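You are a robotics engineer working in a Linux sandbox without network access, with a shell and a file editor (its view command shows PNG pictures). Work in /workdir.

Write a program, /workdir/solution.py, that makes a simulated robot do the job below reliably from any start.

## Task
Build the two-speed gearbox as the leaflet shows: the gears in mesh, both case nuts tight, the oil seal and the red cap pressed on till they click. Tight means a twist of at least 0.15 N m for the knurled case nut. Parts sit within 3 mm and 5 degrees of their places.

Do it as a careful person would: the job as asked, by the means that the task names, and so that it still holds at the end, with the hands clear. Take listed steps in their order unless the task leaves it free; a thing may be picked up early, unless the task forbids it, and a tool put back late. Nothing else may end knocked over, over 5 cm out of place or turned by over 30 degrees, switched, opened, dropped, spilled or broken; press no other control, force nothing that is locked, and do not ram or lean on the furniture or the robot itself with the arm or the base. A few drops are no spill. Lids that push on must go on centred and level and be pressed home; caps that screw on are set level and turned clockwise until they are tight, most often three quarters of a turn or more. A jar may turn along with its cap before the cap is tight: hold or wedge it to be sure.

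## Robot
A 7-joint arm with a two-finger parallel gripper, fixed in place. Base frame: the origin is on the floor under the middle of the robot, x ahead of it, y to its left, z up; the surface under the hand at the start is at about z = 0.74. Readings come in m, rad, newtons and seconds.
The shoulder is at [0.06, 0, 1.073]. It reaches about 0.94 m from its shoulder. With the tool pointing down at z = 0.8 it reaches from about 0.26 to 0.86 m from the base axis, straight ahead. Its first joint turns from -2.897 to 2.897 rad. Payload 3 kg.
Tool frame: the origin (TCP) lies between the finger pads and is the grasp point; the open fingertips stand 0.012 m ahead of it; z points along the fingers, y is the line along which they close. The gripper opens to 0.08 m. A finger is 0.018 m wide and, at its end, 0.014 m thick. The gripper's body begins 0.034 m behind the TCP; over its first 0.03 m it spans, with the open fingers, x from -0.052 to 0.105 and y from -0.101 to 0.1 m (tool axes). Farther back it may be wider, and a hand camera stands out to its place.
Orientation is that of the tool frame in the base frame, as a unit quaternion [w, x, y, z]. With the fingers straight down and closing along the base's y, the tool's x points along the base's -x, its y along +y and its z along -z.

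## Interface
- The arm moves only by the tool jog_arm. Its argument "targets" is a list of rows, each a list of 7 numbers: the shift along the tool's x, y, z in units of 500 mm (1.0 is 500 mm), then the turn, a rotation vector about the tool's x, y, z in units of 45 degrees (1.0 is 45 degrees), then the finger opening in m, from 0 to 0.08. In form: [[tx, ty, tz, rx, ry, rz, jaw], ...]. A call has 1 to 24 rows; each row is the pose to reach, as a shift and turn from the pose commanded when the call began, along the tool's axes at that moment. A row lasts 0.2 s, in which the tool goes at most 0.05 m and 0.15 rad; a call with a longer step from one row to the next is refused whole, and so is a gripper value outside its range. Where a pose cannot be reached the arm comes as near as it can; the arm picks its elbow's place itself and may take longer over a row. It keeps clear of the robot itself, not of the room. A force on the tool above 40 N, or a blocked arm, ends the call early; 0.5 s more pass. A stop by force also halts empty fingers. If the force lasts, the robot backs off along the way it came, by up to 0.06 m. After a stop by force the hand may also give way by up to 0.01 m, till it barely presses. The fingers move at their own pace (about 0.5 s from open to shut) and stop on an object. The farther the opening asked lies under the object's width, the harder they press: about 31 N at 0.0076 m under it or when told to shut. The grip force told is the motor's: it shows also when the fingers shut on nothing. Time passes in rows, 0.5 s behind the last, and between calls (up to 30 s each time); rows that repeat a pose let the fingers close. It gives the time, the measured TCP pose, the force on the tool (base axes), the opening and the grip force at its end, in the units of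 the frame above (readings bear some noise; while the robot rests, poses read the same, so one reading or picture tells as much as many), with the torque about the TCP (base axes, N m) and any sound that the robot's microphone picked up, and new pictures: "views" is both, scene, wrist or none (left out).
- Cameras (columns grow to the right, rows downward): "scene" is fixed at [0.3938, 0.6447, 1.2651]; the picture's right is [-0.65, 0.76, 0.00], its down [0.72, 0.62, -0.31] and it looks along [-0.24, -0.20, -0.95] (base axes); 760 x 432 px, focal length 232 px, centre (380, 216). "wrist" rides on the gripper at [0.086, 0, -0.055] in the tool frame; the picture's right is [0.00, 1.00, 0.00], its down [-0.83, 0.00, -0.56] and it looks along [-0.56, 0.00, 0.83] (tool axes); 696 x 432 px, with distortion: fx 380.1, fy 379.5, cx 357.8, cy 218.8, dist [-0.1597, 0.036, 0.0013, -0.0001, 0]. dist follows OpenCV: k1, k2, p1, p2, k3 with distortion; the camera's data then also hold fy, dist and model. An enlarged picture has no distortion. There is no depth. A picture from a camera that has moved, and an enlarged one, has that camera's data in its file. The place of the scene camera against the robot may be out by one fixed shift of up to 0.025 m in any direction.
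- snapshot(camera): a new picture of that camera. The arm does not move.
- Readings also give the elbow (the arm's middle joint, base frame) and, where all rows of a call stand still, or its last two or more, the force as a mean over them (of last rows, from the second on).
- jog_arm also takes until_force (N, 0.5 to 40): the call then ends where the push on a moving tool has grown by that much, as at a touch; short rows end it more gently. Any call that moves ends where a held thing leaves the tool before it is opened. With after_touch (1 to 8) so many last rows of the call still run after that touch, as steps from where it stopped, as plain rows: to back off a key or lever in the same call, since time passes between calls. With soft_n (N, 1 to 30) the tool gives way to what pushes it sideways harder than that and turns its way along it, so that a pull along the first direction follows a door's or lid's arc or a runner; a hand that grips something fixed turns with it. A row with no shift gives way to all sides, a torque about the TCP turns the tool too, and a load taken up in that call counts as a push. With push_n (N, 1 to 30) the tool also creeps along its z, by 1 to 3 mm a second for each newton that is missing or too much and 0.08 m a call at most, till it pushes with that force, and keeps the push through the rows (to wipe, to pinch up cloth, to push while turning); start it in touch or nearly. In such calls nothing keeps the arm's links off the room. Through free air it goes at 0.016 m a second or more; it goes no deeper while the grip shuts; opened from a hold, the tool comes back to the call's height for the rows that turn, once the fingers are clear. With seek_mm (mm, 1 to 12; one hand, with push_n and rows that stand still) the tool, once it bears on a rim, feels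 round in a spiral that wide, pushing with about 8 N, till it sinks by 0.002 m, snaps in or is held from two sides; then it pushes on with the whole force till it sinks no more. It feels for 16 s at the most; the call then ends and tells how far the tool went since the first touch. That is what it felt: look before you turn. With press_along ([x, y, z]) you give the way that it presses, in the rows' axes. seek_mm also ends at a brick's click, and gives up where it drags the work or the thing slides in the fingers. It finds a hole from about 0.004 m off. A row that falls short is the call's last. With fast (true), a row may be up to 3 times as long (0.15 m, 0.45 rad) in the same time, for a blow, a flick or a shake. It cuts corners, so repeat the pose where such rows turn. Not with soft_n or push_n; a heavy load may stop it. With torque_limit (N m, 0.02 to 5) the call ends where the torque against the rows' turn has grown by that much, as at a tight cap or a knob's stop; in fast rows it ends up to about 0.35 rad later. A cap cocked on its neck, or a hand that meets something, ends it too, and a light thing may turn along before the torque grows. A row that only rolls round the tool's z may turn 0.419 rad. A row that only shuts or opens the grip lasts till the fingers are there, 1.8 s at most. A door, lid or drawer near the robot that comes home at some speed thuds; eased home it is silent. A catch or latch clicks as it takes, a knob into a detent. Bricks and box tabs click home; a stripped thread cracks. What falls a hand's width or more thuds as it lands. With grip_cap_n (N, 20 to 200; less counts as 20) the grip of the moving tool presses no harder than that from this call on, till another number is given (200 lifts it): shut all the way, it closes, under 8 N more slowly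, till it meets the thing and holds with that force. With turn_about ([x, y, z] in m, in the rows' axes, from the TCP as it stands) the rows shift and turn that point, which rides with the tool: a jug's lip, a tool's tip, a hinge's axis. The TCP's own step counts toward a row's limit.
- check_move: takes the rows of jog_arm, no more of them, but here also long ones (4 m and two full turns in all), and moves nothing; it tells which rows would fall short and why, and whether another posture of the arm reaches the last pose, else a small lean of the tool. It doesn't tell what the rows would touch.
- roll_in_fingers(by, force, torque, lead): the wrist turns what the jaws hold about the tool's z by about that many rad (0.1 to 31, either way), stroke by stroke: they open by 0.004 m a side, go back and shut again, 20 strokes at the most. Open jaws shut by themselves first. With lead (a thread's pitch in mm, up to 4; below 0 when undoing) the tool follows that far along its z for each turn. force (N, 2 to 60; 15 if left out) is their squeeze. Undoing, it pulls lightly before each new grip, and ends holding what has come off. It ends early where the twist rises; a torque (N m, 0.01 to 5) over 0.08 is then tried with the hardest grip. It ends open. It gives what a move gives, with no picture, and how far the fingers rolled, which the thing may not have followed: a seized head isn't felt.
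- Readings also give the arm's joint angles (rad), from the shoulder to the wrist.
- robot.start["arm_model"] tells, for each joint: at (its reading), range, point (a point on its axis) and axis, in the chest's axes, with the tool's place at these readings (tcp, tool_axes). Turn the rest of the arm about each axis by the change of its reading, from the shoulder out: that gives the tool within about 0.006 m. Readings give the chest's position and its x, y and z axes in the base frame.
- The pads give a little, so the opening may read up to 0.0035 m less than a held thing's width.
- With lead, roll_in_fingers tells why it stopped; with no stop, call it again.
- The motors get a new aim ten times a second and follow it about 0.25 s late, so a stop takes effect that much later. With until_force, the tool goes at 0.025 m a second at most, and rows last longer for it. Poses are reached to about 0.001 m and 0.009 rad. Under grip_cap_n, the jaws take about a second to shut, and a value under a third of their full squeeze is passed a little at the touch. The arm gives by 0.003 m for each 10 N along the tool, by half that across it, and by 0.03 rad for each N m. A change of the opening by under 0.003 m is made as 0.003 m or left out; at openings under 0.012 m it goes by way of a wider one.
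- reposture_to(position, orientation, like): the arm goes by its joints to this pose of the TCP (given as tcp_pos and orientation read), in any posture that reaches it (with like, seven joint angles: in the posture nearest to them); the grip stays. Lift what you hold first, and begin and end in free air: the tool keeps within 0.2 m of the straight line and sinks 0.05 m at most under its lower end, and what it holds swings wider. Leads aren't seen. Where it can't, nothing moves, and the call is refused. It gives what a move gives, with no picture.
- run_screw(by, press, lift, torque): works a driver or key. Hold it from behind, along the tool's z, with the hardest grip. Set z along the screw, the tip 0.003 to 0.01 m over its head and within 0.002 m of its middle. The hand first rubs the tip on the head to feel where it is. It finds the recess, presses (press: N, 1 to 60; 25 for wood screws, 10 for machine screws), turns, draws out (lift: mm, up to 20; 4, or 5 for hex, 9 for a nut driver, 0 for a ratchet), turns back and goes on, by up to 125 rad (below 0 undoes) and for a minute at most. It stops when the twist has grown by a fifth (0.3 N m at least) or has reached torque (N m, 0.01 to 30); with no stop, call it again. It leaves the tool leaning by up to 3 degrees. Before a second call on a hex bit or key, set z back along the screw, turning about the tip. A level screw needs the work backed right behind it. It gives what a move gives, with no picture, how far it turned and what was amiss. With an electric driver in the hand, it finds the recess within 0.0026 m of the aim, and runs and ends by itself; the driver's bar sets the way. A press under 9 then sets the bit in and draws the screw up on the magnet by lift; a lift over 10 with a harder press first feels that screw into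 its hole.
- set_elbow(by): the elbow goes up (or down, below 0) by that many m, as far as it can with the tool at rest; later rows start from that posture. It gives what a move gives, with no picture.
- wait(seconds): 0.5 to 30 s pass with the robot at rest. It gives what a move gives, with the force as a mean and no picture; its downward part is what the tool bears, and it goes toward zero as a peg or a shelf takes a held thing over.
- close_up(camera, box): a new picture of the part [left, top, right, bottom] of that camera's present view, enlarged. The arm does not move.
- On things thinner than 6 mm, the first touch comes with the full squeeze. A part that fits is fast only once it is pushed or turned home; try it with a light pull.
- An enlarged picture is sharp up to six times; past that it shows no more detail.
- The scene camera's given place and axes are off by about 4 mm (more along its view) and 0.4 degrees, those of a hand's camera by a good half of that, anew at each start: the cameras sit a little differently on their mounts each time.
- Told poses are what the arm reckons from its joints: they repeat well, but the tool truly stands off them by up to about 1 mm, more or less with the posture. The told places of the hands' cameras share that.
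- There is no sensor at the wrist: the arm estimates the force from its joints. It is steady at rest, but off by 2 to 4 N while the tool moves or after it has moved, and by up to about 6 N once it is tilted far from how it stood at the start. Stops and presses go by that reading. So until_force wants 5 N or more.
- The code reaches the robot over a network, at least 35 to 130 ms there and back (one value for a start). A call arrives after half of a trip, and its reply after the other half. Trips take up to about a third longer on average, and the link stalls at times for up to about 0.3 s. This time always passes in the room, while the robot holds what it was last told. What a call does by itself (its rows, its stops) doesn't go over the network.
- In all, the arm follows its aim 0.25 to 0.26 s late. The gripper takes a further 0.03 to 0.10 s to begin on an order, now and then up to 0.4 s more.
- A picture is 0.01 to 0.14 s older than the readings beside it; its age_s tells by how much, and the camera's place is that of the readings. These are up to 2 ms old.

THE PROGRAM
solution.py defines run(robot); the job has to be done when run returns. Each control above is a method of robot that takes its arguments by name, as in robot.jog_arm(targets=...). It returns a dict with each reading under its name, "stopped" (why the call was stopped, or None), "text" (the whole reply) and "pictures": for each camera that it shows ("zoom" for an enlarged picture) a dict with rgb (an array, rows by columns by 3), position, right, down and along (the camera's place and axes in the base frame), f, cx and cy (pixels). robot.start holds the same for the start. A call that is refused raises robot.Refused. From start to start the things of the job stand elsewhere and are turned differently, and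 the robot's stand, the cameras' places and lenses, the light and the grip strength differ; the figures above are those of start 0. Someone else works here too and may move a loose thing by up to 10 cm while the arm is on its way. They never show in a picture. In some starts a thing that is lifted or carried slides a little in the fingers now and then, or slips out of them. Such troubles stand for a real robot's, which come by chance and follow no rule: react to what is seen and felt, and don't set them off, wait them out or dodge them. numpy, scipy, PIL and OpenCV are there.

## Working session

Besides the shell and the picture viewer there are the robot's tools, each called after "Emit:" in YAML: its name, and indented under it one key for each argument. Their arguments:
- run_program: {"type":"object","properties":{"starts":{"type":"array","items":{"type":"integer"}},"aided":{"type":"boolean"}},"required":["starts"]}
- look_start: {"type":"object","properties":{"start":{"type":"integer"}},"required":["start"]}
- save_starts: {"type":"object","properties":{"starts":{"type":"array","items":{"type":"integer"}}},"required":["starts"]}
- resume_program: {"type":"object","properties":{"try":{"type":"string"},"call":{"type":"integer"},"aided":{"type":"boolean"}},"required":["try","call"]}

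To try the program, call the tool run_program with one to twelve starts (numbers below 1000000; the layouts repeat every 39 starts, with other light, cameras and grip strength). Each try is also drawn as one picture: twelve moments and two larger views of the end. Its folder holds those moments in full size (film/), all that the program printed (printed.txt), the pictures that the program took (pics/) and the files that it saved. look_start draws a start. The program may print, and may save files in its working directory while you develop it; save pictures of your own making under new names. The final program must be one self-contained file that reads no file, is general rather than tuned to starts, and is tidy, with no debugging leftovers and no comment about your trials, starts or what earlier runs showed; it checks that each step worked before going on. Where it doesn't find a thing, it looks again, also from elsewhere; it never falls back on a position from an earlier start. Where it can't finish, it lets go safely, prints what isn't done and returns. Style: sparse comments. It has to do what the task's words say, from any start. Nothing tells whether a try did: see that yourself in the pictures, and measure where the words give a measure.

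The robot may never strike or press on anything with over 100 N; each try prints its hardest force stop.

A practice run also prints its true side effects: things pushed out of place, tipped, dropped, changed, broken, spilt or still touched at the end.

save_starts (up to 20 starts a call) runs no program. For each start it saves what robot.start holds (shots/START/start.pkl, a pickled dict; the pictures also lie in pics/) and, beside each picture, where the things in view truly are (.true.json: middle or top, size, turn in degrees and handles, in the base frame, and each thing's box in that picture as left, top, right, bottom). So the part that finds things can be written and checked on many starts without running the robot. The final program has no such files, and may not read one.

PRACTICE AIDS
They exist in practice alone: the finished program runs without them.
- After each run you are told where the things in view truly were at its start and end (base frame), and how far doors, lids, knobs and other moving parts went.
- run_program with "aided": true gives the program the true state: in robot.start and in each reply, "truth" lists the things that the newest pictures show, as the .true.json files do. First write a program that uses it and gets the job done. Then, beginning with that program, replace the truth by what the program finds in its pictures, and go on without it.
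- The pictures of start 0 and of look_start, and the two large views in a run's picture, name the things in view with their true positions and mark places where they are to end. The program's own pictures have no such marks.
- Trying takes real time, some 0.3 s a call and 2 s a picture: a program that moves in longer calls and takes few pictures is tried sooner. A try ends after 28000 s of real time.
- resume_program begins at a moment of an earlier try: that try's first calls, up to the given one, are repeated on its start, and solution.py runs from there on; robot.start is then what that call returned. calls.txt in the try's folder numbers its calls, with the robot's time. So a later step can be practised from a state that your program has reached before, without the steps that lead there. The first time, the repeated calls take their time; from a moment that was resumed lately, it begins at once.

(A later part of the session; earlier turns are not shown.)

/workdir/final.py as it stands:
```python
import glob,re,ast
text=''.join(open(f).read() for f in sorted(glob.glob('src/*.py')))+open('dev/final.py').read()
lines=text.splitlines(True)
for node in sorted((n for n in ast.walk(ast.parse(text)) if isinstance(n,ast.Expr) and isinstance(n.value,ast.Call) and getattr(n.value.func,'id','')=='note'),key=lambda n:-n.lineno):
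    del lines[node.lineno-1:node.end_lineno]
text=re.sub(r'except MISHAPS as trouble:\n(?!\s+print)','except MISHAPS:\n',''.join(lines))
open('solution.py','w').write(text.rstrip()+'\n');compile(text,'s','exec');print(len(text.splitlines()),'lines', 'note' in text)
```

```bash
cd /workdir; sed -n 1,300p src/h_job.py
```

```text
# ---------------------------------------------------------------- handling things

HOVER, STEEPEST, SHOVE = 72.0, 0.88, 34.0
OVER_ALL = TABLE + 130


class Bench:
    """What the robot knows of the bench, and how it looks at, fetches and puts down the parts there."""

    def __init__(self, robot):
        self.robot, self.arm = robot, Arm(robot)
        self.frame = self.leaflet = self.case = self.held = self.grip = None
        self.boards, self.loose, self.fitted, self.disproved, self.unreached = [], [], [], [], []
        self.wanted = [name for name, kind in KINDS.items() for _ in range(kind.count)]
        self.last_seen, self.chance, self.daring, self.shoved = {}, np.random.default_rng(0), 0.0, False

    def gearbox(self):
        return [self.case] + [Thing(part.name, self.case.pose @ part.pose) for part in self.fitted] if self.case else []

    def things(self, but=None):
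        return [thing for thing in self.boards + [self.leaflet] + self.gearbox() + self.loose if thing and thing is not but]

    def carried(self, tool=None):
        return Thing(self.held.name, (self.arm.tool if tool is None else tool) @ self.held.pose)

    def missing(self):
        """The wanted parts whose whereabouts are unknown."""
        names = list(self.wanted)
        for part in self.loose + [self.held] * bool(self.held):
            names.remove(part.name)
        return names

    def forget(self, place, radius):
        for part in [part for part in self.loose if norm((part.middle - place)[:2]) <= radius]:
            self.loose.remove(part)
            self.last_seen[part.name] = part.middle

    # ---- moving

    def move(self, *poses, **options):
        if not self.arm.follow(list(poses), **options):
            self.unreached += [] if self.arm.dropped else [poses[-1]]
            raise Trouble(self.arm.reply["stopped"] or "a pose is out of reach")

    def is_near(self, T, distance):
        return norm(T[:3, 3] - self.arm.aim[:3, 3]) < distance and norm(rotvec(inv(T) @ self.arm.aim)) < 0.3

    def aloft(self, T):
        """A tool pose, raised if need be so that the hand and its load pass over what may stand there."""
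        points = np.vstack([apply(T, hand_boxes(80)[2]), wrist_hull(T)] + ([self.carried(T).skin] if self.held else []))
        tops = [BOARD + 10 + SHAPES[name].height for name in self.missing()] + [part.skin[:, 2].max() for part in self.loose]
        away = np.linalg.norm(points[:, :2] - self.case.pose[:2, 3], axis=1) if self.case else np.zeros(len(points))
        level = np.interp(away, (85, 150), (OVER_ALL, 14 + max(tops + [BOARD + 25])))
        return shifted(T, max(0.0, (level - points[:, 2]).max()) * UP)

    def travel(self, goal, opening=None):
        """To a pose in free air, with the arm untwisted first: it is less exact and less free when twisted."""
        if self.arm.twisted and norm(goal[:3, 3] - self.arm.aim[:3, 3]) > 30:
            self.fly(self.aloft(upright_arm(self.arm.aim)), opening)
            self.arm.untwist()
        self.fly(goal, opening)

    def fly(self, goal, opening):
        """Over everything on the way."""
        start = self.arm.aim
        close = norm(goal[:2, 3] - start[:2, 3]) < 20 and norm(rotvec(inv(start) @ goal)) < 0.3
        if opening is not None and opening != self.arm.jaw:
            if self.aloft(start)[2, 3] > start[2, 3] + 1:
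                self.move(self.aloft(start), rest=0)
            start, self.arm.jaw = self.arm.aim, opening
        if close:
            return self.move(goal, step=30)
        step = 34.0 if self.held else 46.0
        way, inner = [], min(390.0, *(norm((T[:3, 3] - SHOULDER)[:2]) for T in (start, goal)))
        for T in sweep(start, goal, step - 4):
            T = self.aloft(shifted(T, max(0.0, inner - norm((T[:3, 3] - SHOULDER)[:2])) * direction(azimuth(T[:3, 3]))))
            T = shifted(T, Room.way_off(T, 25) * bool(way))
            while self.leaflet and way and clearance(T, 80, [self.leaflet]) < 0:
                T = shifted(T, 10 * self.leaflet.pose[:3, 2])
            way.append(T)
        self.move(*way, goal, step=step)

    def viewpoint(self, point, distance, slant, yaw=None, part=None):
        """A reachable, clear pose that looks at a point about as asked, and past the case at the part if there is one."""
        options, roll = [], wrist_roll(self.arm.aim)
        for turn, lean in itertools.product(np.arange(24) * PI / 12, np.arange(0, 1.2, 0.1)):
            T = aimed_at(point, distance, turn, lean)
            if reachable(T, 695):
                effort = 0.2 * abs(wrist_roll(T) - roll) if yaw is None else abs(wrap(turn - yaw))
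                options.append((3 * abs(lean - slant) + effort + self.doubt(T) + (8 * self.hidden(part, T) if part else 0), T))
        for _, T in sorted(options, key=lambda option: option[0]):
            if clearance(T, 80, self.things(), 12) >= 12:
                return T
        raise Trouble("there is no place to look from")

    def hidden(self, part, tool):
        """The share of a part that the case hides from the camera."""
        into = inv(self.case.pose)
        return self.case.shape.hides(apply(into @ part.pose, part.shape.filling[:30]), (into @ tool @ CAMERA)[:3, 3]).mean()

    def doubt(self, T):
        """A cost for poses like those that the arm has failed to get to."""
        return sum(3.0 for U in self.unreached if norm(T[:3, 3] - U[:3, 3]) < 100 and norm(rotvec(inv(T) @ U)) < 0.35)

    # ---- looking

    def picture(self, point=None, half=0.0):
        """An enlarged wrist picture that shows half millimetres to each side of a point; the whole view without one."""
        box = [0, 0, 696, 432]
        if point is not None:
            x, y, z = apply(inv(self.arm.tool @ CAMERA @ View.mount), point)
            centre = np.array([x, y]) / z
            centre = (358, 219) + 380 * centre * (1 - 0.16 * min(centre @ centre, 1) + 0.036 * min(centre @ centre, 1) ** 2)
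            size = np.array([696, 432]) * np.clip(2 * 380 * half / z / 432, 1 / 6, 1)
            corner = np.clip(centre - size / 2, 0, (696, 432) - size)
            box = [int(v) for v in np.r_[corner, corner + size]]
        return View(self.robot.close_up(camera="wrist", box=box)["pictures"]["zoom"], self.arm.tool, self.arm.width)

    def look_round(self):
        """Finds the boards, the leaflet and the case, and learns where the camera sits on the hand."""
        green, places = plan_view([View(self.robot.start["pictures"]["scene"])], lambda view: view.tint("table"), TABLE)
        toward = azimuth(np.median(places[green > 0.6], 0) if (green > 0.6).any() else self.arm.tool[:3, 3])
        toward += 0.2 * self.daring * self.chance.uniform(-1, 1)
        views, bench = [], None
        for turns in ((0.35, -0.35), (0.0,), (-0.8, 0.8)):
            for turn in turns:
                self.travel(hand(SHOULDER + 450 * direction(toward + turn) + 127 * UP, toward + turn + PI, 0.22))
                views.append(self.picture())
            if bench := read_bench(views):
                break
        else:
            raise Trouble("the bench is not to be seen")
        self.frame, self.boards, self.leaflet, near = bench
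        self.travel(self.viewpoint(near + 30 * UP, 330, 0.1, azimuth(near) + PI))
        self.case = Thing("case", find_case(self.picture(near + 30 * UP, 125), near))
        views, middle = [], self.case.middle
        for turn, slant, distance in ((-1.3, 0.7, 220), (0, 0.2, 250), (1.4, 0.75, 290), (3, 0.5, 230)):
            self.travel(self.viewpoint(middle, distance, slant, azimuth(middle) + PI + turn))
            views.append(self.picture(middle, 80))
        self.case.pose = calibrate(self.case.shape, self.case.pose, views)
        score = support(self.case.shape, self.case.pose, views)
        note("calibrated", score, View.mount)
        if score < 0.4:
            self.case, View.mount = None, np.eye(4)
            raise Trouble("the case is not to be seen")
        views = self.survey(self.tiles(-60))
        for board in self.boards:
            board.pose = fit(SHAPES["board"], board.pose, views, (5, 3, 1.5), (3, 3, 0.3, 0.002, 0.002, 0.01))
        self.spot(views)

    def survey(self, places, slant=0.0):
        """Pictures from above of the places."""
        views = []
        for place in places:
            self.travel(self.viewpoint(place, 390, slant), 80)
            views.append(self.picture(place, 122))
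        return views

    def tiles(self, margin):
        corners = np.vstack([apply(inv(self.frame) @ board.pose, board.shape.points) for board in self.boards])
        low, high = corners.min(0)[:2] - margin, corners.max(0)[:2] + margin
        columns, rows = (np.linspace(a, b, 2 + int((b - a) / 225)) for a, b in zip(low, high))
        return [apply(self.frame, (x, y, 5)) for k, x in enumerate(columns) for y in rows[::1 - 2 * (k % 2)]]

    def spot(self, views):
        """Adds the missing parts that the pictures seem to show on the bench to the loose ones, and returns them."""
        found = take_stock(views, self.missing(), self.boards, [self.leaflet, self.case] + self.loose, self.disproved)
        note("spot", len(views), len(found), [(t.name, int(np.degrees(tilt(t.pose)))) for t in found if tilt(t.pose) > .05 or len(found) < 6], "missing", len(self.missing()) - len(found))
        self.loose += found
        return found

    def spot_on_gearbox(self, name):
        views, middle, side = [], self.case.middle, self.chance.uniform(-PI, PI)
        for turn, slant in ((0, 0.25), (PI, 0.25), (PI / 2, 0.6), (-PI / 2, 0.6)):
            self.travel(self.viewpoint(middle, 330, slant, side + turn), 80)
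            views.append(self.picture(middle, 100))
        score, part = rummage(name, views, self.gearbox())
        note("rummage", name, score, views, part)
        self.loose += [part] * (score > LIKELY)
        return [part] * (score > LIKELY)

    def sightings(self, name):
        """Looks for a part ever more widely; yields what may be it."""
        rounds = [(places[k:k + 6], slant) for margin, slant in ((-60, 0.2), (40, 0.35), (130, 0.1))
                  for places in [self.tiles(margin)] for k in range(0, len(places), 6)]
        gearbox_after = [2, len(rounds)]
        if name in self.last_seen:
            near = np.r_[self.last_seen[name][:2], BOARD]
            rounds = [([near], 0.0), ([near + 110 * direction(k * PI / 2) for k in range(4)], 0.0)] + rounds
            gearbox_after = [1] * (norm((near - self.case.middle)[:2]) < 170) + [4, len(rounds)]
        for number, (places, slant) in enumerate(rounds, 1):
            views = self.survey(places, slant)
            for _ in range(3):
                found = [part for part in self.spot(views) if part.name == name]
                yield from found
                if not found:
                    break
            if number in gearbox_after:
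                yield from self.spot_on_gearbox(name)

    def find(self, name):
        """A loose part of that name; any that is missing is looked for."""
        before = dict(self.last_seen)
        for part in self.sightings(name) if name in self.missing() else ():
            self.travel(self.viewpoint(part.middle, 190, 0.3, part=part), 80)
            if not self.inspect(part):
                self.last_seen.update(before)
            elif name not in self.missing():
                break
        known = [part for part in self.loose if part.name == name]
        if not known:
            raise Trouble(f"the {name} is not to be found")
        return min(known, key=lambda part: tilt(part.pose) - 9 * covers(self.case, part.middle, 0) + (0.1 + self.daring) * self.chance.random())

    def inspect(self, part):
        """Measures a loose part from close by; a part that isn't there is forgotten."""
        view = self.picture(part.middle, part.shape.extent + 16)
        if covers(self.case, part.middle, 0):
            best = Thing(part.name, fit(part.shape, part.pose, [view], (2, 1.5, 1, 0.7), (1.5, 1.5, 1, 0.05, 0.05, 0.1), blockers=self.gearbox()))
            score = presence(best, [view], self.gearbox()) - 0.1
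        else:
            score, best = recognise(part, view, self.boards, look_alikes(part.name, self.wanted))
        note("inspect", best.name, score, view, best)
        if score > LIKELY and best.name == part.name:
            part.pose = with_bore(best, view).pose
            return True
        self.disproved.append(part)
        self.forget(part.middle, 0)
        if best.name != part.name:
            for mistaken in [thing for thing in self.loose if thing.name == best.name]:
                self.forget(mistaken.middle, 0)
            self.loose.append(best)
        return False

    def inspect_case(self, radius=20.0, expected=()):
        """Measures the case anew from where the hand is; tells whether it shows."""
        shape, old = self.case.shape, pose((*self.case.pose[:2, 3], TABLE), spin(heading(self.case.pose[:3, 0])))
        view = self.picture(apply(old, (0, 0, 40)), 55 + radius)
        load = [self.carried(view.tool)] if self.held else []

        def fitted(T):
            blockers = [Thing(part.name, T @ part.pose) for part in [*self.fitted, *expected]] + load
            T = fit(shape, T, [view], (3, 2, 1.2, 0.8, 0.6), (3, 3, 0.4, 0.001, 0.001, 0.03), blockers=blockers)
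            return support(shape, T, [view], blockers), T

        found = [fitted(old)]
        if found[0][0] < 0.5:
            turns = [old @ spin(turn) for turn in np.arange(-radius, radius + 1, 10) / 200]
            found += [fitted(T) for T in search(view, shape, ("grey", "blue"), turns, radius)[:3]]
        score, T = max(found, key=lambda pair: pair[0])
        note("case", "", score, view, Thing(self.case.name, T), inv(old) @ T)
        if score > 0.38:
            self.case.pose = T
        return score > 0.38

    def holding(self):
        return not self.arm.dropped and abs(self.arm.width - self.grip.width + 1) < 4.5

    def inspect_held(self):
        """Measures how the part sits in the fingers; tells whether it shows well enough for that."""
        name, shape = self.held.name, self.held.shape
        if not self.holding():
            raise Trouble(f"the {name} is not in the fingers")
        part = self.carried()
        view = self.picture(part.middle if shape.radius < 50 else None, shape.extent + 6)
        score, part = in_fingers(self.held, view)
        note("held", name, score, view, part, inv(self.held.pose) @ inv(view.tool) @ part.pose)
        if score < (0.38 if "shaft" in name else 0.43):
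            return False
        self.held.pose = inv(view.tool) @ (end_for_end(part) if wrong_end(part, view) > 0 else with_bore(part, view).pose)
        return True

    # ---- taking and leaving

    def best_grip(self, part, grips, worth):
        """The best of the grips that is clear and of use; worth gives a grip's further cost and purpose, or None."""
        things, options = self.things(but=part), []
        roll, under = wrist_roll(self.arm.aim), apply(inv(self.arm.aim), part.middle)
        hovering = norm(under[:2]) < 15 + 1.2 * part.shape.radius * (part.shape.radius > 50) and under[2] < HOVER + 40
        for grip in grips:
            tool = part.pose @ grip.local
            grip.cost += 0.12 * abs(wrist_roll(tool) - roll) + self.doubt(tool)
            grip.cost += 1.5 * (norm(rotvec(inv(tool) @ self.arm.aim)) > 0.28) if hovering else self.daring * self.chance.random()
        for grip in sorted(grips, key=lambda grip: grip.cost):
            if options and grip.cost > min(option[0] for option in options):
                break
            if (grip := with_opening(grip, part, things, self.boards)) and (use := worth(grip)):
                options.append((grip.cost + use[0], grip, use[1]))
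        return min(options, key=lambda option: option[0])[1:] if options else None

    def straight_grip(self, part, worth):
        """The best grip along a part's axis, or failing that at a slight slant to it."""
        kind = KINDS[part.name]
        for slant in (0.0, 0.09, 0.2)[:(part.shape.radius < 20) * 2 + 1] if tilt(part.pose) < 0.8 else ():
            heights = {kind.tip + TIP + rise * slant for rise in (4, 8)}
            if plan := self.best_grip(part, list(grips_on(part, self.boards, {slant, -slant}, heights)), worth):
                return plan
        return None

    def hover(self, part, grip):
```

```bash
cd /workdir; sed -n 300,600p src/h_job.py
```

```text
    def hover(self, part, grip):
        tool = part.pose @ grip.local
        back = HOVER - max(0.0, apply(inv(tool), part.middle)[2]) + (25 if part.shape.radius > 50 else 0)
        for T in (tool @ pose((0, 0, -back)), shifted(tool, back * UP)):
            if reachable(T, 712) and clearance(T, 80, self.things()) > 4:
                return T
        return self.aloft(tool)

    def approach(self, goal, force, step=4.0):
        """The last stretch to a pose, with the arm's slack taken out; it ends early at a touch."""
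        way, lag = unit(goal[:3, 3] - self.arm.aim[:3, 3]), self.arm.lag
        return self.arm.follow([shifted(goal, lag - way * (lag @ way))], step, until_force=force, pressing=True)

    def clasp(self, part, grip):
        """Goes down round a part and shuts the fingers on it."""
        tool, self.arm.jaw = part.pose @ grip.local, grip.opening
        self.move(tool @ pose((0, 0, -min(40.0, 14 + part.shape.height))), step=20)
        grounded = headroom(tool, grip.opening, self.boards) < 0.5
        if self.approach(shifted(tool, 3 * grounded * UP), 10) and grounded:
            self.approach(shifted(tool, -3 * UP), 6, 0.8)
        self.forget(part.middle, 0)
        if norm(self.arm.tool[:3, 3] - tool[:3, 3]) > 3.2:
            self.unreached.append(tool)
            self.forget(part.middle, 110)
            raise Trouble(f"the fingers met something over the {part.name}")
        self.arm.grip(0)
        self.held, self.grip = Thing(part.name, inv(self.arm.tool) @ part.pose), grip
        note("gripped", part.name, self.arm.width, grip.width, self.arm.reply["gripper_force"])
        if not self.holding():
            self.let_go(grip.opening)
            raise Trouble(f"the fingers missed the {part.name}")

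    def let_go(self, opening):
        """Opens the fingers and draws them straight up."""
        self.arm.grip(opening)
        self.last_seen[self.held.name], self.held = self.carried().middle, None
        self.move(*(shifted(self.arm.aim, up * UP) for up in (4, 9, 15, 30, 49)), rest=0)

    def clear_spots(self, part):
        """Level places with room for a part and the fingers, best first."""
        cells = apply(self.frame, [(x, y, 0) for x in range(-420, 421, 20) for y in range(-260, 141, 20)])
        reach = np.linalg.norm((cells - SHOULDER)[:, :2], axis=1)
        others = np.vstack([thing.skin[::3] for thing in self.things(but=part) if thing.name != "leaflet"])
        others = others[others[:, 2] > BOARD + 1]
        room = np.min([np.linalg.norm(cells[:, None, :2] - some[:, :2], axis=2).min(1) for some in np.array_split(others, 20)], 0)
        rim = np.max([150 - np.abs(apply(inv(board.pose), cells)[:, :2]).max(1) for board in self.boards], 0)
        size = part.shape.radius
        cost = (np.maximum(0, size + 55 - room) / 10 + np.abs(reach - 520) / 120 + np.maximum(0, size + 35 - rim) / 15
                + np.linalg.norm(cells - part.middle, axis=1) / 400 + self.daring * self.chance.random(len(cells)))
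        good = np.flatnonzero((rim > 0.6 * size + 10) & (room > size + 8) & (reach > 370) & (self.from_case(cells) > 70))
        spots = []
        for spot in cells[good[np.argsort(cost[good])]] * (1, 1, 0) + BOARD * UP:
            spots += [spot] * all(norm(spot - other) > 50 for other in spots)
        return spots[:10]

    def can_stand_up(self, part, things):
        """Whether the hand can lean far over a lying part from the side of its top, as it must to stand it up."""
        tool = hand(part.middle, heading(-part.pose[:3, 2]), STEEPEST)
        tool = shifted(tool, (1 - headroom(tool, 40, self.boards)) * UP)
        sideways = abs(part.pose[:3, 2] @ direction(azimuth(part.middle))) < 0.4
        return sideways and wrist_roll(tool) < ROLL_RANGE[1] - 0.2 and reachable(tool, 690) and clearance(tool, 40, things) > 5

    def way_down(self, part, local, opening, spots, lean):
        """Where the tool sets a held part down with its axis leaning so far, after the cost; None if nowhere."""
        things, stances, most = self.things(but=part), [], min(4.0, 60 / part.shape.height)
        if local[2, 2] > 0 and not KINDS[part.name].sided:
            local = pose(2 * part.shape.middle, FLIP) @ local
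        for side in (1, -1)[:1 + (0 < lean < PI)]:
            tool = pose(rotation=between((FLIP @ inv(local))[:3, 2], rot([0, side * lean, 0]) @ UP)) @ FLIP
            points = apply(tool @ inv(local), part.shape.points)
            tool = shifted(tool, -np.r_[points[:, :2].mean(0), points[:, 2].min()])
            if tool[2, 2] < -0.55 and apply(tool, hand_boxes(round(opening))[2])[:, 2].min() > TABLE - BOARD - most:
                stances += [spin(yaw) @ tool for yaw in np.arange(16) * PI / 8]
        for number, spot in enumerate(spots):
            options = []
            for tool in (shifted(stance, spot) for stance in stances):
                fall = max(0.0, 1 - headroom(tool, opening, self.boards))
                if fall < most and reachable(tool, 690):
                    cost = tilt(tool @ FLIP) + 0.6 * abs(tool[:3, 2] @ direction(azimuth(spot))) + 0.5 * fall + self.doubt(tool)
                    roll = abs(wrist_roll(tool) - np.mean(ROLL_RANGE))
                    roll = 4 * abs(roll - PI / 2) if part.shape.radius > 50 else roll     # leaves both sides of a large part in reach
                    options.append((cost + 0.1 * (number + roll), tool, shifted(tool, fall * UP)))
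            for cost, resting, tool in sorted(options, key=lambda option: option[0]):
                if abs(lean - PI / 2) > 0.5 or self.can_stand_up(Thing(part.name, resting @ inv(local)), things):
                    if clearance(tool, opening, things) > 3:
                        return cost, tool
        return None

    def restage(self, part, shifts=(0,)):
        """A grip that lets a part be set down in the open, more upright if it can be, with the spots and the lean for that."""
        kind, spots, known = KINDS[part.name], self.clear_spots(part), {}
        (low, high), slant = kind.span, tilt(part.pose)
        spare = min(0.4, np.arctan2(2 * part.shape.pieces[0].size.max() - 2, part.shape.height) / 2) * (part.shape.radius < 50)
        if slant > 2.1:
            leans = [(PI / 2, 0), (PI / 2 + 0.2, 1), (PI, 10)]
        else:
            leans = [(0.0, 0), (spare / 2, 1), (spare, 2)] + [(PI / 2, 10)] * (slant > 0.8)
        heights = np.linspace(low + 1, high - 1, 6) if slant > 0.8 else TIP + np.linspace(min(kind.tip, low + 1.5), max(kind.tip, high - 4), 3)
        if 0.8 < slant < 2.1:
            part.pose = part.pose @ spin(np.arctan2(part.pose[2, 1], part.pose[2, 0]))
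        grips = list(grips_on(part, self.boards, np.radians(np.arange(-180, 180, 5)), heights, shifts))

        def worth(grip):
            key = tuple(np.round(np.r_[inv(grip.local)[::2, 2] * 30, inv(grip.local)[::2, 3]]))
            if key not in known and clearance(part.pose @ grip.local, grip.width + 3, [part]) > 0:
                ways = ((lean, cost, self.way_down(part, grip.local, grip.opening, spots[:10 if cost > 5 else 4], lean)) for lean, cost in leans)
                known[key] = next(((way[0] + cost, (spots, lean)) for lean, cost, way in ways if way), None)
            return known.get(key)

        for grip in grips:
            grip.cost += 1.5 * angle_between((part.pose @ grip.local)[:3, 2], -UP)
        return self.best_grip(part, grips, worth)

    def askew(self, part):
        """Like restage, for a lying part that the fingers can only take at an angle; it swings into line as they shut."""
        lying, middle, things = Thing(part.name, part.pose), part.middle, self.things(but=part)
        for skew in (0.25, -0.25, 0.5, -0.5) if 0.8 < tilt(part.pose) < 2.1 else ():
            part.pose = pose(middle, spin(skew)) @ shifted(lying.pose, -middle)
            if plan := self.restage(part):
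                tool, plan[0].opening = part.pose @ plan[0].local, plan[0].width + 12 + 30 * abs(skew)
                if clearance(tool, plan[0].opening, things + [lying]) > 0.5:
                    return plan
        part.pose = lying.pose
        return None

    def set_down(self, spots, lean):
        """Puts the held part on a clear spot."""
        part, opening = self.carried(), min(80.0, self.grip.width + 9)
        way = self.way_down(part, inv(self.held.pose), opening, spots, lean)
        if way is None:
            raise Trouble(f"there is no way to set the {part.name} down")
        self.travel(shifted(way[1], 40 * UP))
        spots = sorted(spots, key=lambda spot: norm(spot - self.carried().middle))
        if self.inspect_held() and (exact := self.way_down(part, inv(self.held.pose), opening, spots, lean)):
            way = exact
            self.travel(shifted(way[1], 40 * UP))
            self.move(shifted(way[1], 7 * UP), step=15)
        self.approach(shifted(way[1], -0.3 * UP), 6, 1.5)
        part = self.carried()
        note("set down", part.name, np.degrees(tilt(part.pose)), np.degrees(tilt(self.arm.tool @ FLIP)))
        self.let_go(opening)
        self.loose.append(Thing(part.name, top_up(part)))

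    def put_aside(self):
        """Lowers whatever the fingers hold onto a clear spot, by feel."""
        part = self.carried()
        spot = self.clear_spots(part)[0]
        tool = hand(spot + (TIP + 2) * UP, azimuth(spot) + PI + 0.8)
        tool = shifted(tool, (spot - self.carried(tool).middle) * (1, 1, 0))
        self.travel(shifted(tool, min(90.0, 2 * part.shape.extent + 10) * UP))
        self.approach(tool, 6, 2.0)
        self.let_go(min(80.0, self.arm.width + 15))

    def freedom(self, part, things):
        """How many ways the hand has to come down on a part."""
        tools = [hand(part.middle, yaw) for yaw in (heading(part.pose[:3, 2]) + np.arange(2) * PI if abs(part.pose[2, 2]) < 0.7 else np.arange(4) * PI / 2)]
        opening = min(80.0, KINDS[part.name].grips[0][2] + 10)
        tools = [shifted(T, (1 - headroom(T, opening, self.boards)) * UP) for T in tools]
        return sum(reachable(T) and clearance(T, opening, things) > 3 for T in tools)

    def push_path(self, moved, others, angle, stroke, yaw, toward, lean, aside, rise):
        """The path on which the shut fingers push the moved things, their tips so high over the ground; None if it isn't clear."""
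        way, across = direction(angle), direction(angle + PI / 2)
        middle, skin = moved[0].middle, moved[0].skin[moved[0].skin[:, 2] > TABLE + rise]
        tool = pose(middle, rot(lean * direction(toward + PI / 2)) @ hand((0, 0, 0), yaw)[:3, :3])
        tips = apply(tool, [(x, y, TIP) for x in (-9, 9) for y in (-14.5, 14.5)])
        skin = skin[np.abs((skin - middle) @ across - aside) < np.ptp(tips @ across) / 2]
        if not len(skin):
            return None
        behind = np.ptp(tips @ way) / 2 + 2 - ((skin - middle) @ way).min()
        tool = shifted(tool, middle - tips.mean(0) - behind * way + aside * across)
        path = [shifted(tool, share * (stroke + 2) * way) for share in (0, 0.5, 1)]
        lift = max(-3, rise - min(headroom(T, 0, self.boards) for T in path))
        path = [shifted(T, lift * UP) for T in path]
        touching = skin[:, 2].max() - apply(path[0], hand_boxes(0)[2])[:, 2].min() > 2.5
        if touching and all(reachable(T) for T in path) and not self.doubt(path[0]) and clearance(path[0], 0, moved) > 0.5:
            return path if all(clearance(T, 0, others) > 1 for T in path) else None
        return None

    def way_out(self, part):
        """A path that pushes a part toward open ground, or None."""
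        skin, things, options = part.skin[::4], self.things(but=part), []
        around = np.vstack([thing.skin for thing in things])
        around = around[(around[:, 2] > skin[:, 2].min() + 3) & (around[:, 2] < skin[:, 2].max() + 5)]
        around = KDTree(np.vstack([around, part.middle + 500])[:, :2])
        leans = [(azimuth(part.middle), lean) for lean in (0, -0.3, -0.6, 0.2, 0.5)]
        leans += [(heading(part.middle - self.case.middle), lean) for lean in (0.3, 0.55)]
        for angle, stroke in itertools.product(np.arange(16) * PI / 8, (25.0, 45.0)):
            way = direction(angle)
            room = [around.query((skin + share * stroke * way)[:, :2])[0].min() for share in (0, 0.2, 0.5, 1)]
            if min(room[1:]) < min(room[0], 3) - 0.5 or Room.inset(part.middle + 2 * stroke * way) < min(70, Room.inset(part.middle)):
                continue
            gain = min(room[-1], 35) / 10 + 2 * min(2, self.freedom(Thing(part.name, shifted(part.pose, stroke * way)), things)) - stroke / 40
            cost = abs(norm((part.middle + stroke * way - SHOULDER)[:2]) - 520) / 60 - gain + self.daring * self.chance.random()
            options += [(cost + abs(lean) + abs(aside) / 4, angle, stroke, angle + turn, toward, lean, aside)
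                        for turn, (toward, lean), aside in itertools.product(np.arange(4) * PI / 2, leans, (0, 9, -9))]
        return next(filter(None, (self.push_path([part], things, *option[1:], 1.2) for option in sorted(options))), None)

    def way_to_make_room(self, part):
        """A path that pushes the gearbox a little way off a part that is hemmed in beside it, or None."""
        away, others = self.case.middle - part.middle, [self.leaflet] + self.boards + self.loose
        angle = heading(away) + wrap(heading(self.case.pose[:3, 0]) - heading(away), PI / 2)
        if self.shoved or norm(away[:2]) > 190 or Room.inset(self.case.skin + SHOVE * direction(angle)) < 5:
            return None
        stances = itertools.product((36, 42, 54, 66), (0, 0.2, 0.4), (azimuth(part.middle), angle), angle + np.arange(8) * PI / 4)
        paths = (self.push_path(self.gearbox(), others, angle, SHOVE, yaw, toward, -lean, 0, rise) for rise, lean, toward, yaw in stances)
        return next(filter(None, paths), None)

    def push(self, path, force):
        """Pushes along a path with the shut fingers; returns how far they went."""
        self.travel(shifted(path[0], 40 * UP), 0)
        if self.approach(path[0], 8):
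            self.arm.follow(path[1:], 3, until_force=force)
        else:
            self.unreached.append(path[0])
        gone = (self.arm.aim - path[0])[:3, 3] * (1, 1, 0)
        note("push", np.round(gone), self.arm.reply["ft_force"])
        self.move(shifted(self.arm.aim, -0.1 * gone), shifted(self.arm.aim, 45 * UP), step=10)
        return gone

    def nudge(self, part):
        """Gets a part that offers no grip into the open."""
        if path := self.way_out(part):
            place = part.middle + self.push(path, 12)
            self.forget(part.middle, 0)
            self.last_seen[part.name] = place
        elif path := self.way_to_make_room(part):
            self.shoved, self.case.pose = True, shifted(self.case.pose, 0.93 * self.push(path, 30))
            self.travel(self.viewpoint(self.case.middle, 300, 0.3), 80)
            self.inspect_case(40.0)
        else:
            raise Trouble(f"there is no grip on the {part.name}")

    def from_case(self, points):
        """How far the points lie outside the case's wall."""
        return OUTLINE.size_at(apply(inv(self.case.pose), points)[..., :2]) - 32

    def hemmed(self, part):
        """Whether the gearbox, as it grows, may keep the hand from a part."""
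        return self.from_case(part.middle) < (115 if 0.1 < tilt(part.pose) else 60) and part.shape.radius < 50

    def fetch(self, name, worth=None, part=None):
        """Takes a part along its axis with a grip that worth accepts, after setting it upright or in the open if need be.
        Without worth, the part is only moved away from the case."""
        seen, shifts = False, 0
        for _ in range(14):
            if part not in self.loose:
                part, seen = self.find(name), False
            if not worth and not self.hemmed(part):
                return
            plan = worth and self.straight_grip(part, worth)
            grip, staging = (plan[0], None) if plan else self.restage(part) or self.askew(part) or self.restage(part, (-6.5, 6.5)) or (None, None)
            if not plan and shifts > 1 and tilt(part.pose) < 0.1:
                break
            if grip is None and seen:
                self.nudge(part)
                seen = False
                continue
            hover = grip and self.hover(part, grip)
            blind = grip is None or self.hidden(part, hover) > 0.25
            if not seen or not (blind or self.is_near(hover, 8)):
                self.travel(self.viewpoint(part.middle, 190, 0.4, part=part) if blind else hover, 80)
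                seen = self.inspect(part)
                continue
            if blind:
                self.travel(hover, 80)
            self.clasp(part, grip)
            self.move(shifted(self.arm.aim, 16 * UP), step=5, rest=0)
            if plan:
                return
            shifts += tilt(part.pose) < 0.1
            self.set_down(*staging)
            part, seen = self.loose[-1], False
        raise Trouble(f"the {name} could not be taken")

    def free_hand(self):
        """Lifts the hand clear after a trouble; what is caught on the gearbox is let go rather than pulled at."""
        self.arm.follow([self.arm.tool])
        if not self.held and self.arm.width > self.arm.jaw + 3:
            self.arm.grip(min(80.0, self.arm.width + 6))
        if self.held:
            low = self.aloft(self.arm.aim)[2, 3] > self.arm.aim[2, 3] + 25
            lost = self.arm.dropped or self.arm.width < 3 or (low and not self.holding())
            if low and not lost:
                self.arm.follow([shifted(self.arm.aim, 25 * UP)], 2.5, until_force=12, pressing=True)
            if lost or (low and self.arm.reply["stopped"]):
                self.arm.follow([self.arm.tool])
                self.let_go(min(80.0, max(self.arm.width, self.grip.width * (self.arm.width > 3)) + 5))
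        self.arm.follow([self.aloft(self.arm.aim)], 10)
        if self.arm.cramped:
            self.arm.follow(self.arm.way_back(), 34)
            note("unwound", np.round(self.arm.joints, 2))
```

```bash
cd /workdir; cat src/i_build.py; cat dev/final.py; cat dev/lib.py; cat dev/t_flip.py; cat dev/sub.py
```

```text
# ---------------------------------------------------------------- building

@dataclass
class Seat:
    """A part's place in the case frame."""
    name: str
    at: tuple
    z: float                # its foot when home
    entry: float            # its foot where it first comes to something
    drop: float = 0.0       # how far over its rest it may be let go
    keyed: str = ""         # the shaft whose flats it must match
    mate: str = ""          # the gear that it must mesh with
    sway: float = 0.0       # how far it is turned to and fro on its way in
    tight: bool = False
    proud: float = 0.0      # how far over home it rests till it is screwed or pressed down
    press: float = None     # the opening at which the fingertips press it on


PATIENCE = 16
STROKE, LEAD, TWIST = 1.5, 0.27, 0.2     # a nut's turn and descent in one stroke, and the N m that it must stand
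SEATS = [
    *[Seat("bearing", at, 30, 35, 1, sway=0.25, tight=True) for at in (MAIN, LAY)],
    Seat("lay shaft", LAY, 31, 40, sway=0.12, tight=True), Seat("main shaft", MAIN, 31, 40, sway=0.12, tight=True),
    Seat("large gear", MAIN, 42, 113, 27, sway=0.04), Seat("pinion", LAY, 42, 88, 7, "lay shaft", "large gear", 0.02),
    Seat("spacer", LAY, 51, 88, 17, sway=0.06), Seat("selector ring", MAIN, 51, 113, 18, "main shaft", sway=0.02),
    Seat("small brass gear", LAY, 63, 88, 5, "lay shaft", sway=0.02),
    Seat("large brass gear", MAIN, 63, 113, 5, mate="small brass gear", sway=0.02),
    Seat("washer", MAIN, 72, 113, 6),
    *[Seat("dowel", at, 34, 44, 3, sway=0.2, tight=True) for at in DOWEL_HOLES],
    Seat("gasket", (0, 0), 44, 113, 19.5), Seat("cover", (0, 0), 45.5, 113),
    *[Seat("nut", at, 81.5, 95, proud=7.5) for at in STUDS],
    Seat("seal", MAIN, 87.5, 113, 6, sway=0.06, proud=1.2, press=14.5),
    Seat("sprocket", MAIN, 97.2, 113, 2, "main shaft", sway=0.02),
    Seat("cap", MAIN, 104.8, 113, 6, sway=0.06, proud=1.2, press=0),
]


class Builder(Bench):
    """Fits the parts into the case."""

    def placed(self, name):
        return next(part for part in self.fitted if part.name == name)

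    # ---- planning

    def turns(self, seat):
        """The turns about its axis, in the case frame, at which a part may enter its seat and go home."""
        if seat.name in ("gasket", "cover"):
            return [(0.0, 0.0)]
        period = KINDS[seat.name].period
        if seat.mate:
            mate, side = self.placed(seat.mate), PI * (seat.at == LAY)
            meshing = side + period / 2 - wrap(heading(mate.pose[:3, 0]) - side - PI, KINDS[mate.name].period) * period / KINDS[mate.name].period
        if seat.keyed:
            entries = heading(self.placed(seat.keyed).pose[:3, 0]) + np.arange(6) * PI / 3
            return [(turn, turn + wrap(meshing - turn, period) if seat.mate else turn) for turn in entries]
        return [(turn, turn) for turn in (meshing + np.arange(round(2 * PI / period)) * period if seat.mate else np.arange(24) * PI / 12)]

    def tool_at(self, seat, z, turn, local=None):
        part = self.case.pose @ pose((*seat.at, z), spin(turn))
        return part @ (inv(self.held.pose) if local is None else local)

    def way_in(self, seat, local, width, turns, known):
        """The best way to bring a part held so into its seat: its cost, then its two turns and the height to let go at."""
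        options, things, rest = [], self.gearbox() + [self.leaflet] + self.loose, seat.z + seat.proud
        most = seat.drop + 4 * bool(self.held)
        for first, last in turns:
            tools = [self.tool_at(seat, rest, turn, local) for turn in (first, last, last - seat.sway, last + seat.sway)]
            if not all(reachable(shifted(T, up * UP)) for T in tools for up in (0, 80)) or np.ptp([wrist_roll(T) for T in tools]) > 2:
                continue
            key = tuple(np.round(np.r_[tools[1][:3, 3] * 0.5, tools[1][:3, 0] * 14]))
            if key not in known:
                drops = np.linspace(0, most, 1 + int(np.ceil(most / 1.5)))
                states = [(tools[1], width + 5), (tools[2], width - 1.5), (tools[3], width - 1.5)]
                gaps = ((drop, min(clearance(shifted(T, drop * UP), opening, things, 3.0) for T, opening in states)) for drop in drops)
                known[key] = next(((drop, gap) for drop, gap in gaps if gap > min(0.9, 0.2 + drop)), None)
            if known[key]:
                drop, gap = known[key]
                roll = wrist_roll(tools[1])
                cost = 0.2 * drop + 0.6 * (3 - gap) + 4 * abs(last - first) + 2 * max(0, 0.3 - min(roll - ROLL_RANGE[0], ROLL_RANGE[1] - roll))
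                options.append((cost + 0.1 * abs(roll - wrist_roll(self.arm.aim)) + self.doubt(tools[0]), (first, last, rest + drop)))
        return min(options, key=lambda option: option[0], default=None)

    # ---- looking

    def look_at(self, part, yaw):
        """Goes to look at a part's place on the case, which is searched for from farther off if it has moved."""
        for _ in range(3):
            self.travel(self.viewpoint(apply(self.case.pose, part.middle), 190, 0.6, yaw), 80)
            if self.inspect_case(20.0, [part]):
                return
            yaw = self.chance.uniform(-PI, PI)
            self.travel(self.viewpoint(self.case.middle, 380, 0.1, yaw))
            self.inspect_case(120.0, [part])
        raise Trouble("the case is not to be seen")

    def inspect_fitted(self, part, rises=(0,)):
        """Measures a part on the gearbox that may stand higher by one of the rises: its likeness and its pose there."""
        kind, home = KINDS[part.name], self.case.pose @ part.pose
        view = self.picture(apply(home, part.shape.middle + np.mean(rises) * UP), part.shape.extent + 4 + np.ptp(rises) / 2)
        blockers = [thing for thing, own in zip(self.gearbox(), [None] + self.fitted) if own is not part]
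        turns = np.arange(kind.phases + 2) * kind.period / (kind.phases + 2) if 0 < kind.period < 2 else (0,)
        guesses = [home @ pose(rise * UP, spin(turn)) for rise in rises for turn in turns]
        guesses = sorted(guesses, key=lambda T: -support(part.shape, T, [view], blockers))[:4] + guesses[:1]
        found = [fit(part.shape, T, [view], (1.5, 1, 0.7, 0.5), (0.4, 0.4, 0.7, 0.02, 0.02, 0.1), blockers=blockers) for T in guesses]
        score, T = max(((presence(Thing(part.name, T), [view], blockers), T) for T in found), key=lambda pair: pair[0])
        note("fitted", part.name, score, view, Thing(part.name, T), inv(self.case.pose) @ T)
        return score, inv(self.case.pose) @ T

    def inspect_mates(self, seat):
        """Measures how the shaft and the gear that a part must fit are turned, from where neither shaft hides the other."""
        side = min(self.case.pose[:3, 1], -self.case.pose[:3, 1], key=lambda way: way @ direction(azimuth(self.case.middle)))
        for part in (self.placed(name) for name in (seat.keyed, seat.mate) if name):
            self.look_at(part, heading(side))
            score, T = self.inspect_fitted(part)
            part.pose = pose(part.pose[:3, 3], spin(heading(T[:3, 0]))) if score > LIKELY else part.pose

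    def on_seat(self, seat, turn):
        """The part, in the case frame, if it sits in or over its seat; turn is how it was let go there, if it was."""
        if self.held or seat.name not in self.missing() or norm((self.last_seen.get(seat.name, np.zeros(3)) - self.case.middle)[:2]) > 130:
            return None
        home = Thing(seat.name, pose((*seat.at, seat.z), spin(turn or 0.0)))
        outward = heading(self.case.pose[:3, :3] @ home.middle)
        for yaw, reach in ((None, seat.drop + seat.proud + 6), (outward, seat.entry - seat.z + 2), (outward + 2, seat.entry - seat.z + 2)):
            self.look_at(home, yaw)
            score, T = self.inspect_fitted(home, np.arange(0, reach, 2.0))
            if score > (0.52 if turn is None else 0.42):
                return Thing(seat.name, T)
        return None

    # ---- putting in

    def line_up(self, seat):
        """Holds the part over its seat and measures both; returns the way in."""
        over = max([seat.entry + 6] + [thing.skin[:, 2].max() - TABLE - 30 for thing in self.gearbox()])
        for looked in (False, True):
            way = self.way_in(seat, inv(self.held.pose), self.grip.width, self.turns(seat), {})
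            if way is None:
                raise Trouble(f"the {seat.name} sits badly in the fingers")
            self.travel(self.tool_at(seat, over, way[1][0]))
            if not looked:
                if not self.inspect_held():
                    raise Trouble(f"the {seat.name} is not to be made out in the fingers")
                if not self.inspect_case():
                    self.travel(shifted(self.arm.aim, 150 * UP))
                    self.inspect_case(120.0)
                    raise Trouble("the case is not where it was")
        return way[1]

    def foot(self):
        return apply(inv(self.case.pose), self.carried().pose[:3, 3])[2]

    def work_down(self, seat, z, turn, aside, sway, rows, force):
        """Lowers the held part toward z, turning it to and fro so that it finds its way; rows more are spent there."""
        heights = np.r_[np.arange(self.foot() - 1.5, z, -1.5), np.full(rows, z)]
        turns = turn + sway * np.sin(np.arange(len(heights))[::-1] * min(PI / 2, 0.13 / max(sway, 0.01)))
        poses = [shifted(self.tool_at(seat, *row), aside) for row in zip(heights, turns)]
        self.arm.follow(poses, until_force=force, pressing=True)
        note("lower", seat.name, z, self.foot(), np.round(aside, 1), self.arm.reply["ft_force"], self.arm.width)
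        if not self.holding():
            raise Trouble(f"the {seat.name} has left the fingers")

    def lower(self, seat, z, turn, enough):
        """Works the held part down toward z till its foot is low enough; where it meets a rim, it feels round for the way in."""
        slack, wide = self.arm.lag * (1, 1, 0), max(seat.sway, 0.1 * bool(seat.keyed or seat.mate))
        offsets = [np.zeros(3)] * 2 + [r * direction(k * PI / 2 + r) for r in (0.8, 1.6) for k in range(4)]
        tries, lowest = [slack + offset for offset in offsets], None
        for number in range(24):
            if not tries:
                break
            aside = tries.pop(0)
            if number > 1:
                self.move(shifted(self.arm.tool, 2.5 * UP), shifted(self.tool_at(seat, self.foot() + 2.5, turn), aside), step=3)
            self.work_down(seat, z - 0.3, turn, aside, *((wide, 12) if number else (seat.sway, 1)), 10)
            if self.foot() < enough:
                return aside
            if lowest is None or self.foot() < lowest - 4:
                tries, lowest = [aside + offset for offset in offsets[1 + bool(number):]], self.foot()
        raise Trouble(f"the {seat.name} does not go in")

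    def insert(self, seat, first, last, low):
        """Lowers the held part into its seat and lets it go; returns its turn there."""
        if last != first and self.foot() > 66:
            self.lower(seat, 66, first, 67.5)
            self.move(self.tool_at(seat, 66, last))
        if seat.tight:
            aside = self.lower(seat, seat.entry - 3.5, last, seat.entry - 1.2) if self.foot() > seat.entry - 1.2 else np.zeros(3)
            for _ in range(2):
                self.work_down(seat, low - 3, last, aside, seat.sway, 14, 20)
                if self.foot() < low + 0.8:
                    break
        else:
            self.lower(seat, low, last, low + (2.2 if seat.proud else 1.3))
        self.let_go(self.grip.width + 5)
        return last

    def install(self, seat):
        if not self.held:
            self.inspect_mates(seat)
            known, turns = {}, self.turns(seat)
            self.fetch(seat.name, lambda grip: self.way_in(seat, grip.local, grip.width, turns, known))
        way = self.line_up(seat)
        self.move(self.tool_at(seat, seat.entry + 3, way[0]), step=10)
        return self.insert(seat, *way)

    # ---- making fast

    def reseat(self, seat, part):
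        """Takes hold of a part that stands too high and works it down."""
        known, turns = {}, [min(self.turns(seat), key=lambda pair: abs(wrap(pair[0] - heading(part.pose[:3, 0]))))]
        part = Thing(part.name, self.case.pose @ part.pose)
        plan = self.straight_grip(part, lambda grip: self.way_in(seat, grip.local, grip.width, turns, known))
        if plan is None:
            raise Trouble(f"there is no grip on the {seat.name}")
        self.travel(self.hover(part, plan[0]))
        self.clasp(part, plan[0])
        return self.insert(seat, *plan[1])

    def press(self, seat, part, step):
        """Presses a part home with the fingertips till it clicks; longer steps press harder before the arm stops."""
        tips = apply(self.case.pose, (*seat.at, part.pose[2, 3] + part.shape.height))
        touch = hand(tips + TIP * UP, lean_and_yaw(self.arm.aim)[1])
        self.travel(shifted(touch, 25 * UP), seat.press)
        self.approach(shifted(touch, 2 * UP), 8)
        for depth in np.arange(2 * step, part.pose[2, 3] - seat.z + 14 + 4 * step, 2 * step):
            if self.arm.clicked or not self.arm.follow([shifted(touch, -depth * UP)], step, pressing=True):
                break
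            note("press", seat.name, depth, self.arm.tool[2, 3] - touch[2, 3], self.arm.reply["ft_force"])
        self.move(shifted(touch, 25 * UP), step=8, rest=0)

    def stroke(self, start, push=0.0, **options):
        """Grips a nut anew at start and turns it clockwise; returns how far the hand turned."""
        back = norm(rotvec(inv(start) @ self.arm.aim))
        self.arm.send([self.arm.aim @ spin(-back * k / 4) for k in range(5)] + [start] * 2, pressing=True, jaws=[27] * 6 + [0])
        if abs(self.arm.width - 21) > 3:
            raise Trouble("the fingers missed the nut")
        self.arm.send([shifted(start, -push * UP) @ spin(STROKE * k / 4) for k in range(5)], pressing=True, **options)
        return norm(rotvec(inv(start) @ self.arm.tool))

    def screw_down(self, seat, part):
        """Turns a nut down as hard as the fingers can; tells whether it then stands TWIST stroke after stroke."""
        middle, rise = apply(self.case.pose, (*seat.at, seat.z + 7 + TIP)), part.pose[2, 3] - seat.z
        sides = [hand(middle, heading(self.case.pose[:3, 0]) + side) for side in (0, PI)]
        start = min(sides, key=lambda T: abs(wrist_roll(T) - np.mean(ROLL_RANGE))) @ spin(-STROKE / 2)
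        self.travel(shifted(start, 32 * UP), 28)
        if not self.approach(start, 10):
            raise Trouble("the fingers met something over the nut")
        start, self.arm.jaw, stops = self.arm.aim, 0, []
        for count in range(max(3, int(rise / LEAD))):
            self.stroke(start, 2.0 * (count < 2 and rise > 4))
        while rise < 1.2 and len(stops) < 12 and sum(stops[-5:]) < 4:
            stops.append(self.stroke(start, torque_limit=TWIST) < 0.7)
        note("strokes", rise, [int(stop) for stop in stops])
        self.arm.grip(28)
        self.move(shifted(self.arm.aim, 32 * UP), step=10, rest=0)
        return sum(stops[-5:]) >= 4

    def fit_in(self, seat):
        """Brings a part into its seat and makes it fast, looking after each step."""
        turn, efforts, troubles, tight = None, 0, 0, False
        self.arm.clicked, self.daring, self.unreached = False, 0.0, []
        while troubles < PATIENCE and efforts < 9:
            try:
                part = self.on_seat(seat, turn)
                if part is None:
                    troubles, turn = troubles + (turn is not None), None
                    turn = self.install(seat)
                    continue
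                rise, efforts = part.pose[2, 3] - seat.z, efforts + 1
                if seat.name == "nut" and (rise > 1.2 or not tight):
                    tight = self.screw_down(seat, part)
                elif seat.press is not None and (rise > 2.2 or not self.arm.clicked):
                    self.press(seat, part, 1.0 + efforts)
                elif rise > (1.3 if seat.tight and efforts < 3 else 2.4):
                    turn = self.reseat(seat, part)
                else:
                    return self.record(seat, part)
            except MISHAPS as trouble:
                note("TROUBLE", trouble)
                print(f"Trouble with the {seat.name}: {str(trouble).split(';')[0]}")
                troubles += 1
                self.daring = min(0.3 * (troubles - 1), 2.0)
                self.recover(keep=troubles % 2)
        raise Trouble(f"the {seat.name} is not fitted")

    def record(self, seat, part):
        self.wanted.remove(seat.name)
        self.last_seen.pop(seat.name)
        self.fitted.append(Thing(seat.name, pose((*seat.at, seat.z), spin(heading(part.pose[:3, 0])))))
        if seat.name == "cover":
            self.case, self.fitted = Thing("closed case", self.case.pose), [self.placed("main shaft")]

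    def recover(self, keep):
        """Lifts the hand clear after a trouble and puts down what it holds, unless that is to be kept and well held."""
        for way in ("upright", "by feel", "by feel"):
            try:
                self.free_hand()
                if self.held and not (keep and self.holding()):
                    if way == "upright":
                        self.set_down(self.clear_spots(self.carried()), 0.0)
                    else:
                        self.put_aside()
                return
            except MISHAPS as trouble:
                note("TROUBLE in recover", trouble)
                keep = False

    def find_bench(self):
        for attempt in range(5):
            try:
                return self.look_round()
            except MISHAPS as trouble:
                note("TROUBLE in look", trouble)
                self.daring = attempt + 1.0
                self.recover(keep=False)
        raise Trouble("the bench is not to be made out")

    def make_room(self):
        """Moves the parts that lie close to the case into the open while it is still empty."""
        for part in [part for part in self.loose if self.hemmed(part) for _ in range(2)]:
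            try:
                if part in self.loose:
                    self.fetch(part.name, part=part)
            except MISHAPS as trouble:
                note("TROUBLE in make_room", trouble)
                print(f"Trouble in moving the {part.name}: {str(trouble).split(';')[0]}")
                self.recover(keep=False)

    def withdraw(self):
        self.recover(keep=False)
        with contextlib.suppress(*MISHAPS):
            self.travel(self.aloft(upright_arm(self.arm.aim)), 80)


def run(robot):
    job, todo = Builder(robot), list(SEATS)
    try:
        job.find_bench()
        job.make_room()
        while todo:
            job.fit_in(todo[0])
            todo.pop(0)
        print("The gearbox is built.")
    except MISHAPS as trouble:
        print(f"Stopped: {trouble}. Not fitted: {', '.join(seat.name for seat in todo)}.")
    job.withdraw()
import sys,pickle,glob,json,time; sys.path.insert(0,'/workdir/dev')
from show import mont
for _f in sorted(glob.glob('/workdir/src/*.py')): exec(compile(open(_f).read(),_f,'exec'))
np.set_printoptions(precision=2,suppress=True,linewidth=170)
def draw(v,items,k=1,crop=None,most=1500):
    im=cv2.resize(v.rgb,None,fx=k,fy=k,interpolation=cv2.INTER_CUBIC).copy()
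    for sh,T in items:
        p,_=sh.edges(apply(inv(T),v.eye),most);p=apply(T,p);p=p[v.shows(p)]
        for u in np.round((v.project(p)+.5)*k-.5).astype(int): im[u[1],u[0]]=(255,0,255)
    if crop is not None:
        c=(v.project(crop[0])+.5)*k;r=crop[1]*v.scale(crop[0])*k
        im=cv2.resize(cv2.getRectSubPix(im,(int(2*r),int(2*r)),tuple(map(float,c))),(crop[2],crop[2]),interpolation=cv2.INTER_AREA)
    return im
def truth(s):
    T=[]
    for c in('scene','wrist'):
        for t in json.load(open(f'/workdir/shots/{s%39}/pics/000_{c}.true.json'))['things']:
            if not any(u['name']==t['name'] and u['centre']==t['centre'] for u in T): T.append(t)
    return T
def note(*a): pass
def getlog(run):
    L=pickle.load(open(f'/workdir/runs/{run}/log.pkl','rb'))
    for e in L:
        v=View.__new__(View);v.__dict__.update(e['view']);v.rgb=v.rgb if v.rgb.ndim==3 else cv2.imdecode(v.rgb,1);e['v']=v
    return L
def use(e):
    View.mount,View.cast=e['mount'],e['cast'];e['v'].forget();return e['v']
def runpic(p):
    from PIL import Image
    j=json.load(open(p+'.json'));j['rgb']=np.array(Image.open(p+'.png').convert('RGB'));return j
exec(open('/workdir/dev/dry.py').read())
rng=np.random.default_rng(int(sys.argv[1]))
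for run,k in [('036_start18',0),('038_start4',16),('037_start14',15),('037_start7',15),('038_start26',15),('037_start15',15),('038_start12',15),('037_start11',15)][int(sys.argv[1])::2]:
    job=job_of(run,k)
    for name in('cap','nut'):
        t=next(t for t in job.loose if t.name==name);old=t.pose;o=[]
        for n in range(2):
            m=t.middle if n==0 else job.clear_spots(t)[rng.integers(3)]
            t.pose=pose((*m[:2],ground(job.boards,m)+t.shape.height),FLIP);t0=time.time();plan=job.restage(t)
            o.append(plan and (round(float(plan[1][1]),2),round(float(plan[0].cost),1),round(time.time()-t0)))
        t.pose=old;print(run,name,o,flush=True)
def sub(f,a,b):
    f='/workdir/src/'+f if '/' not in f else f
    s=open(f).read(); assert s.count(a)==1,(f,s.count(a),a); open(f,'w').write(s.replace(a,b))
```

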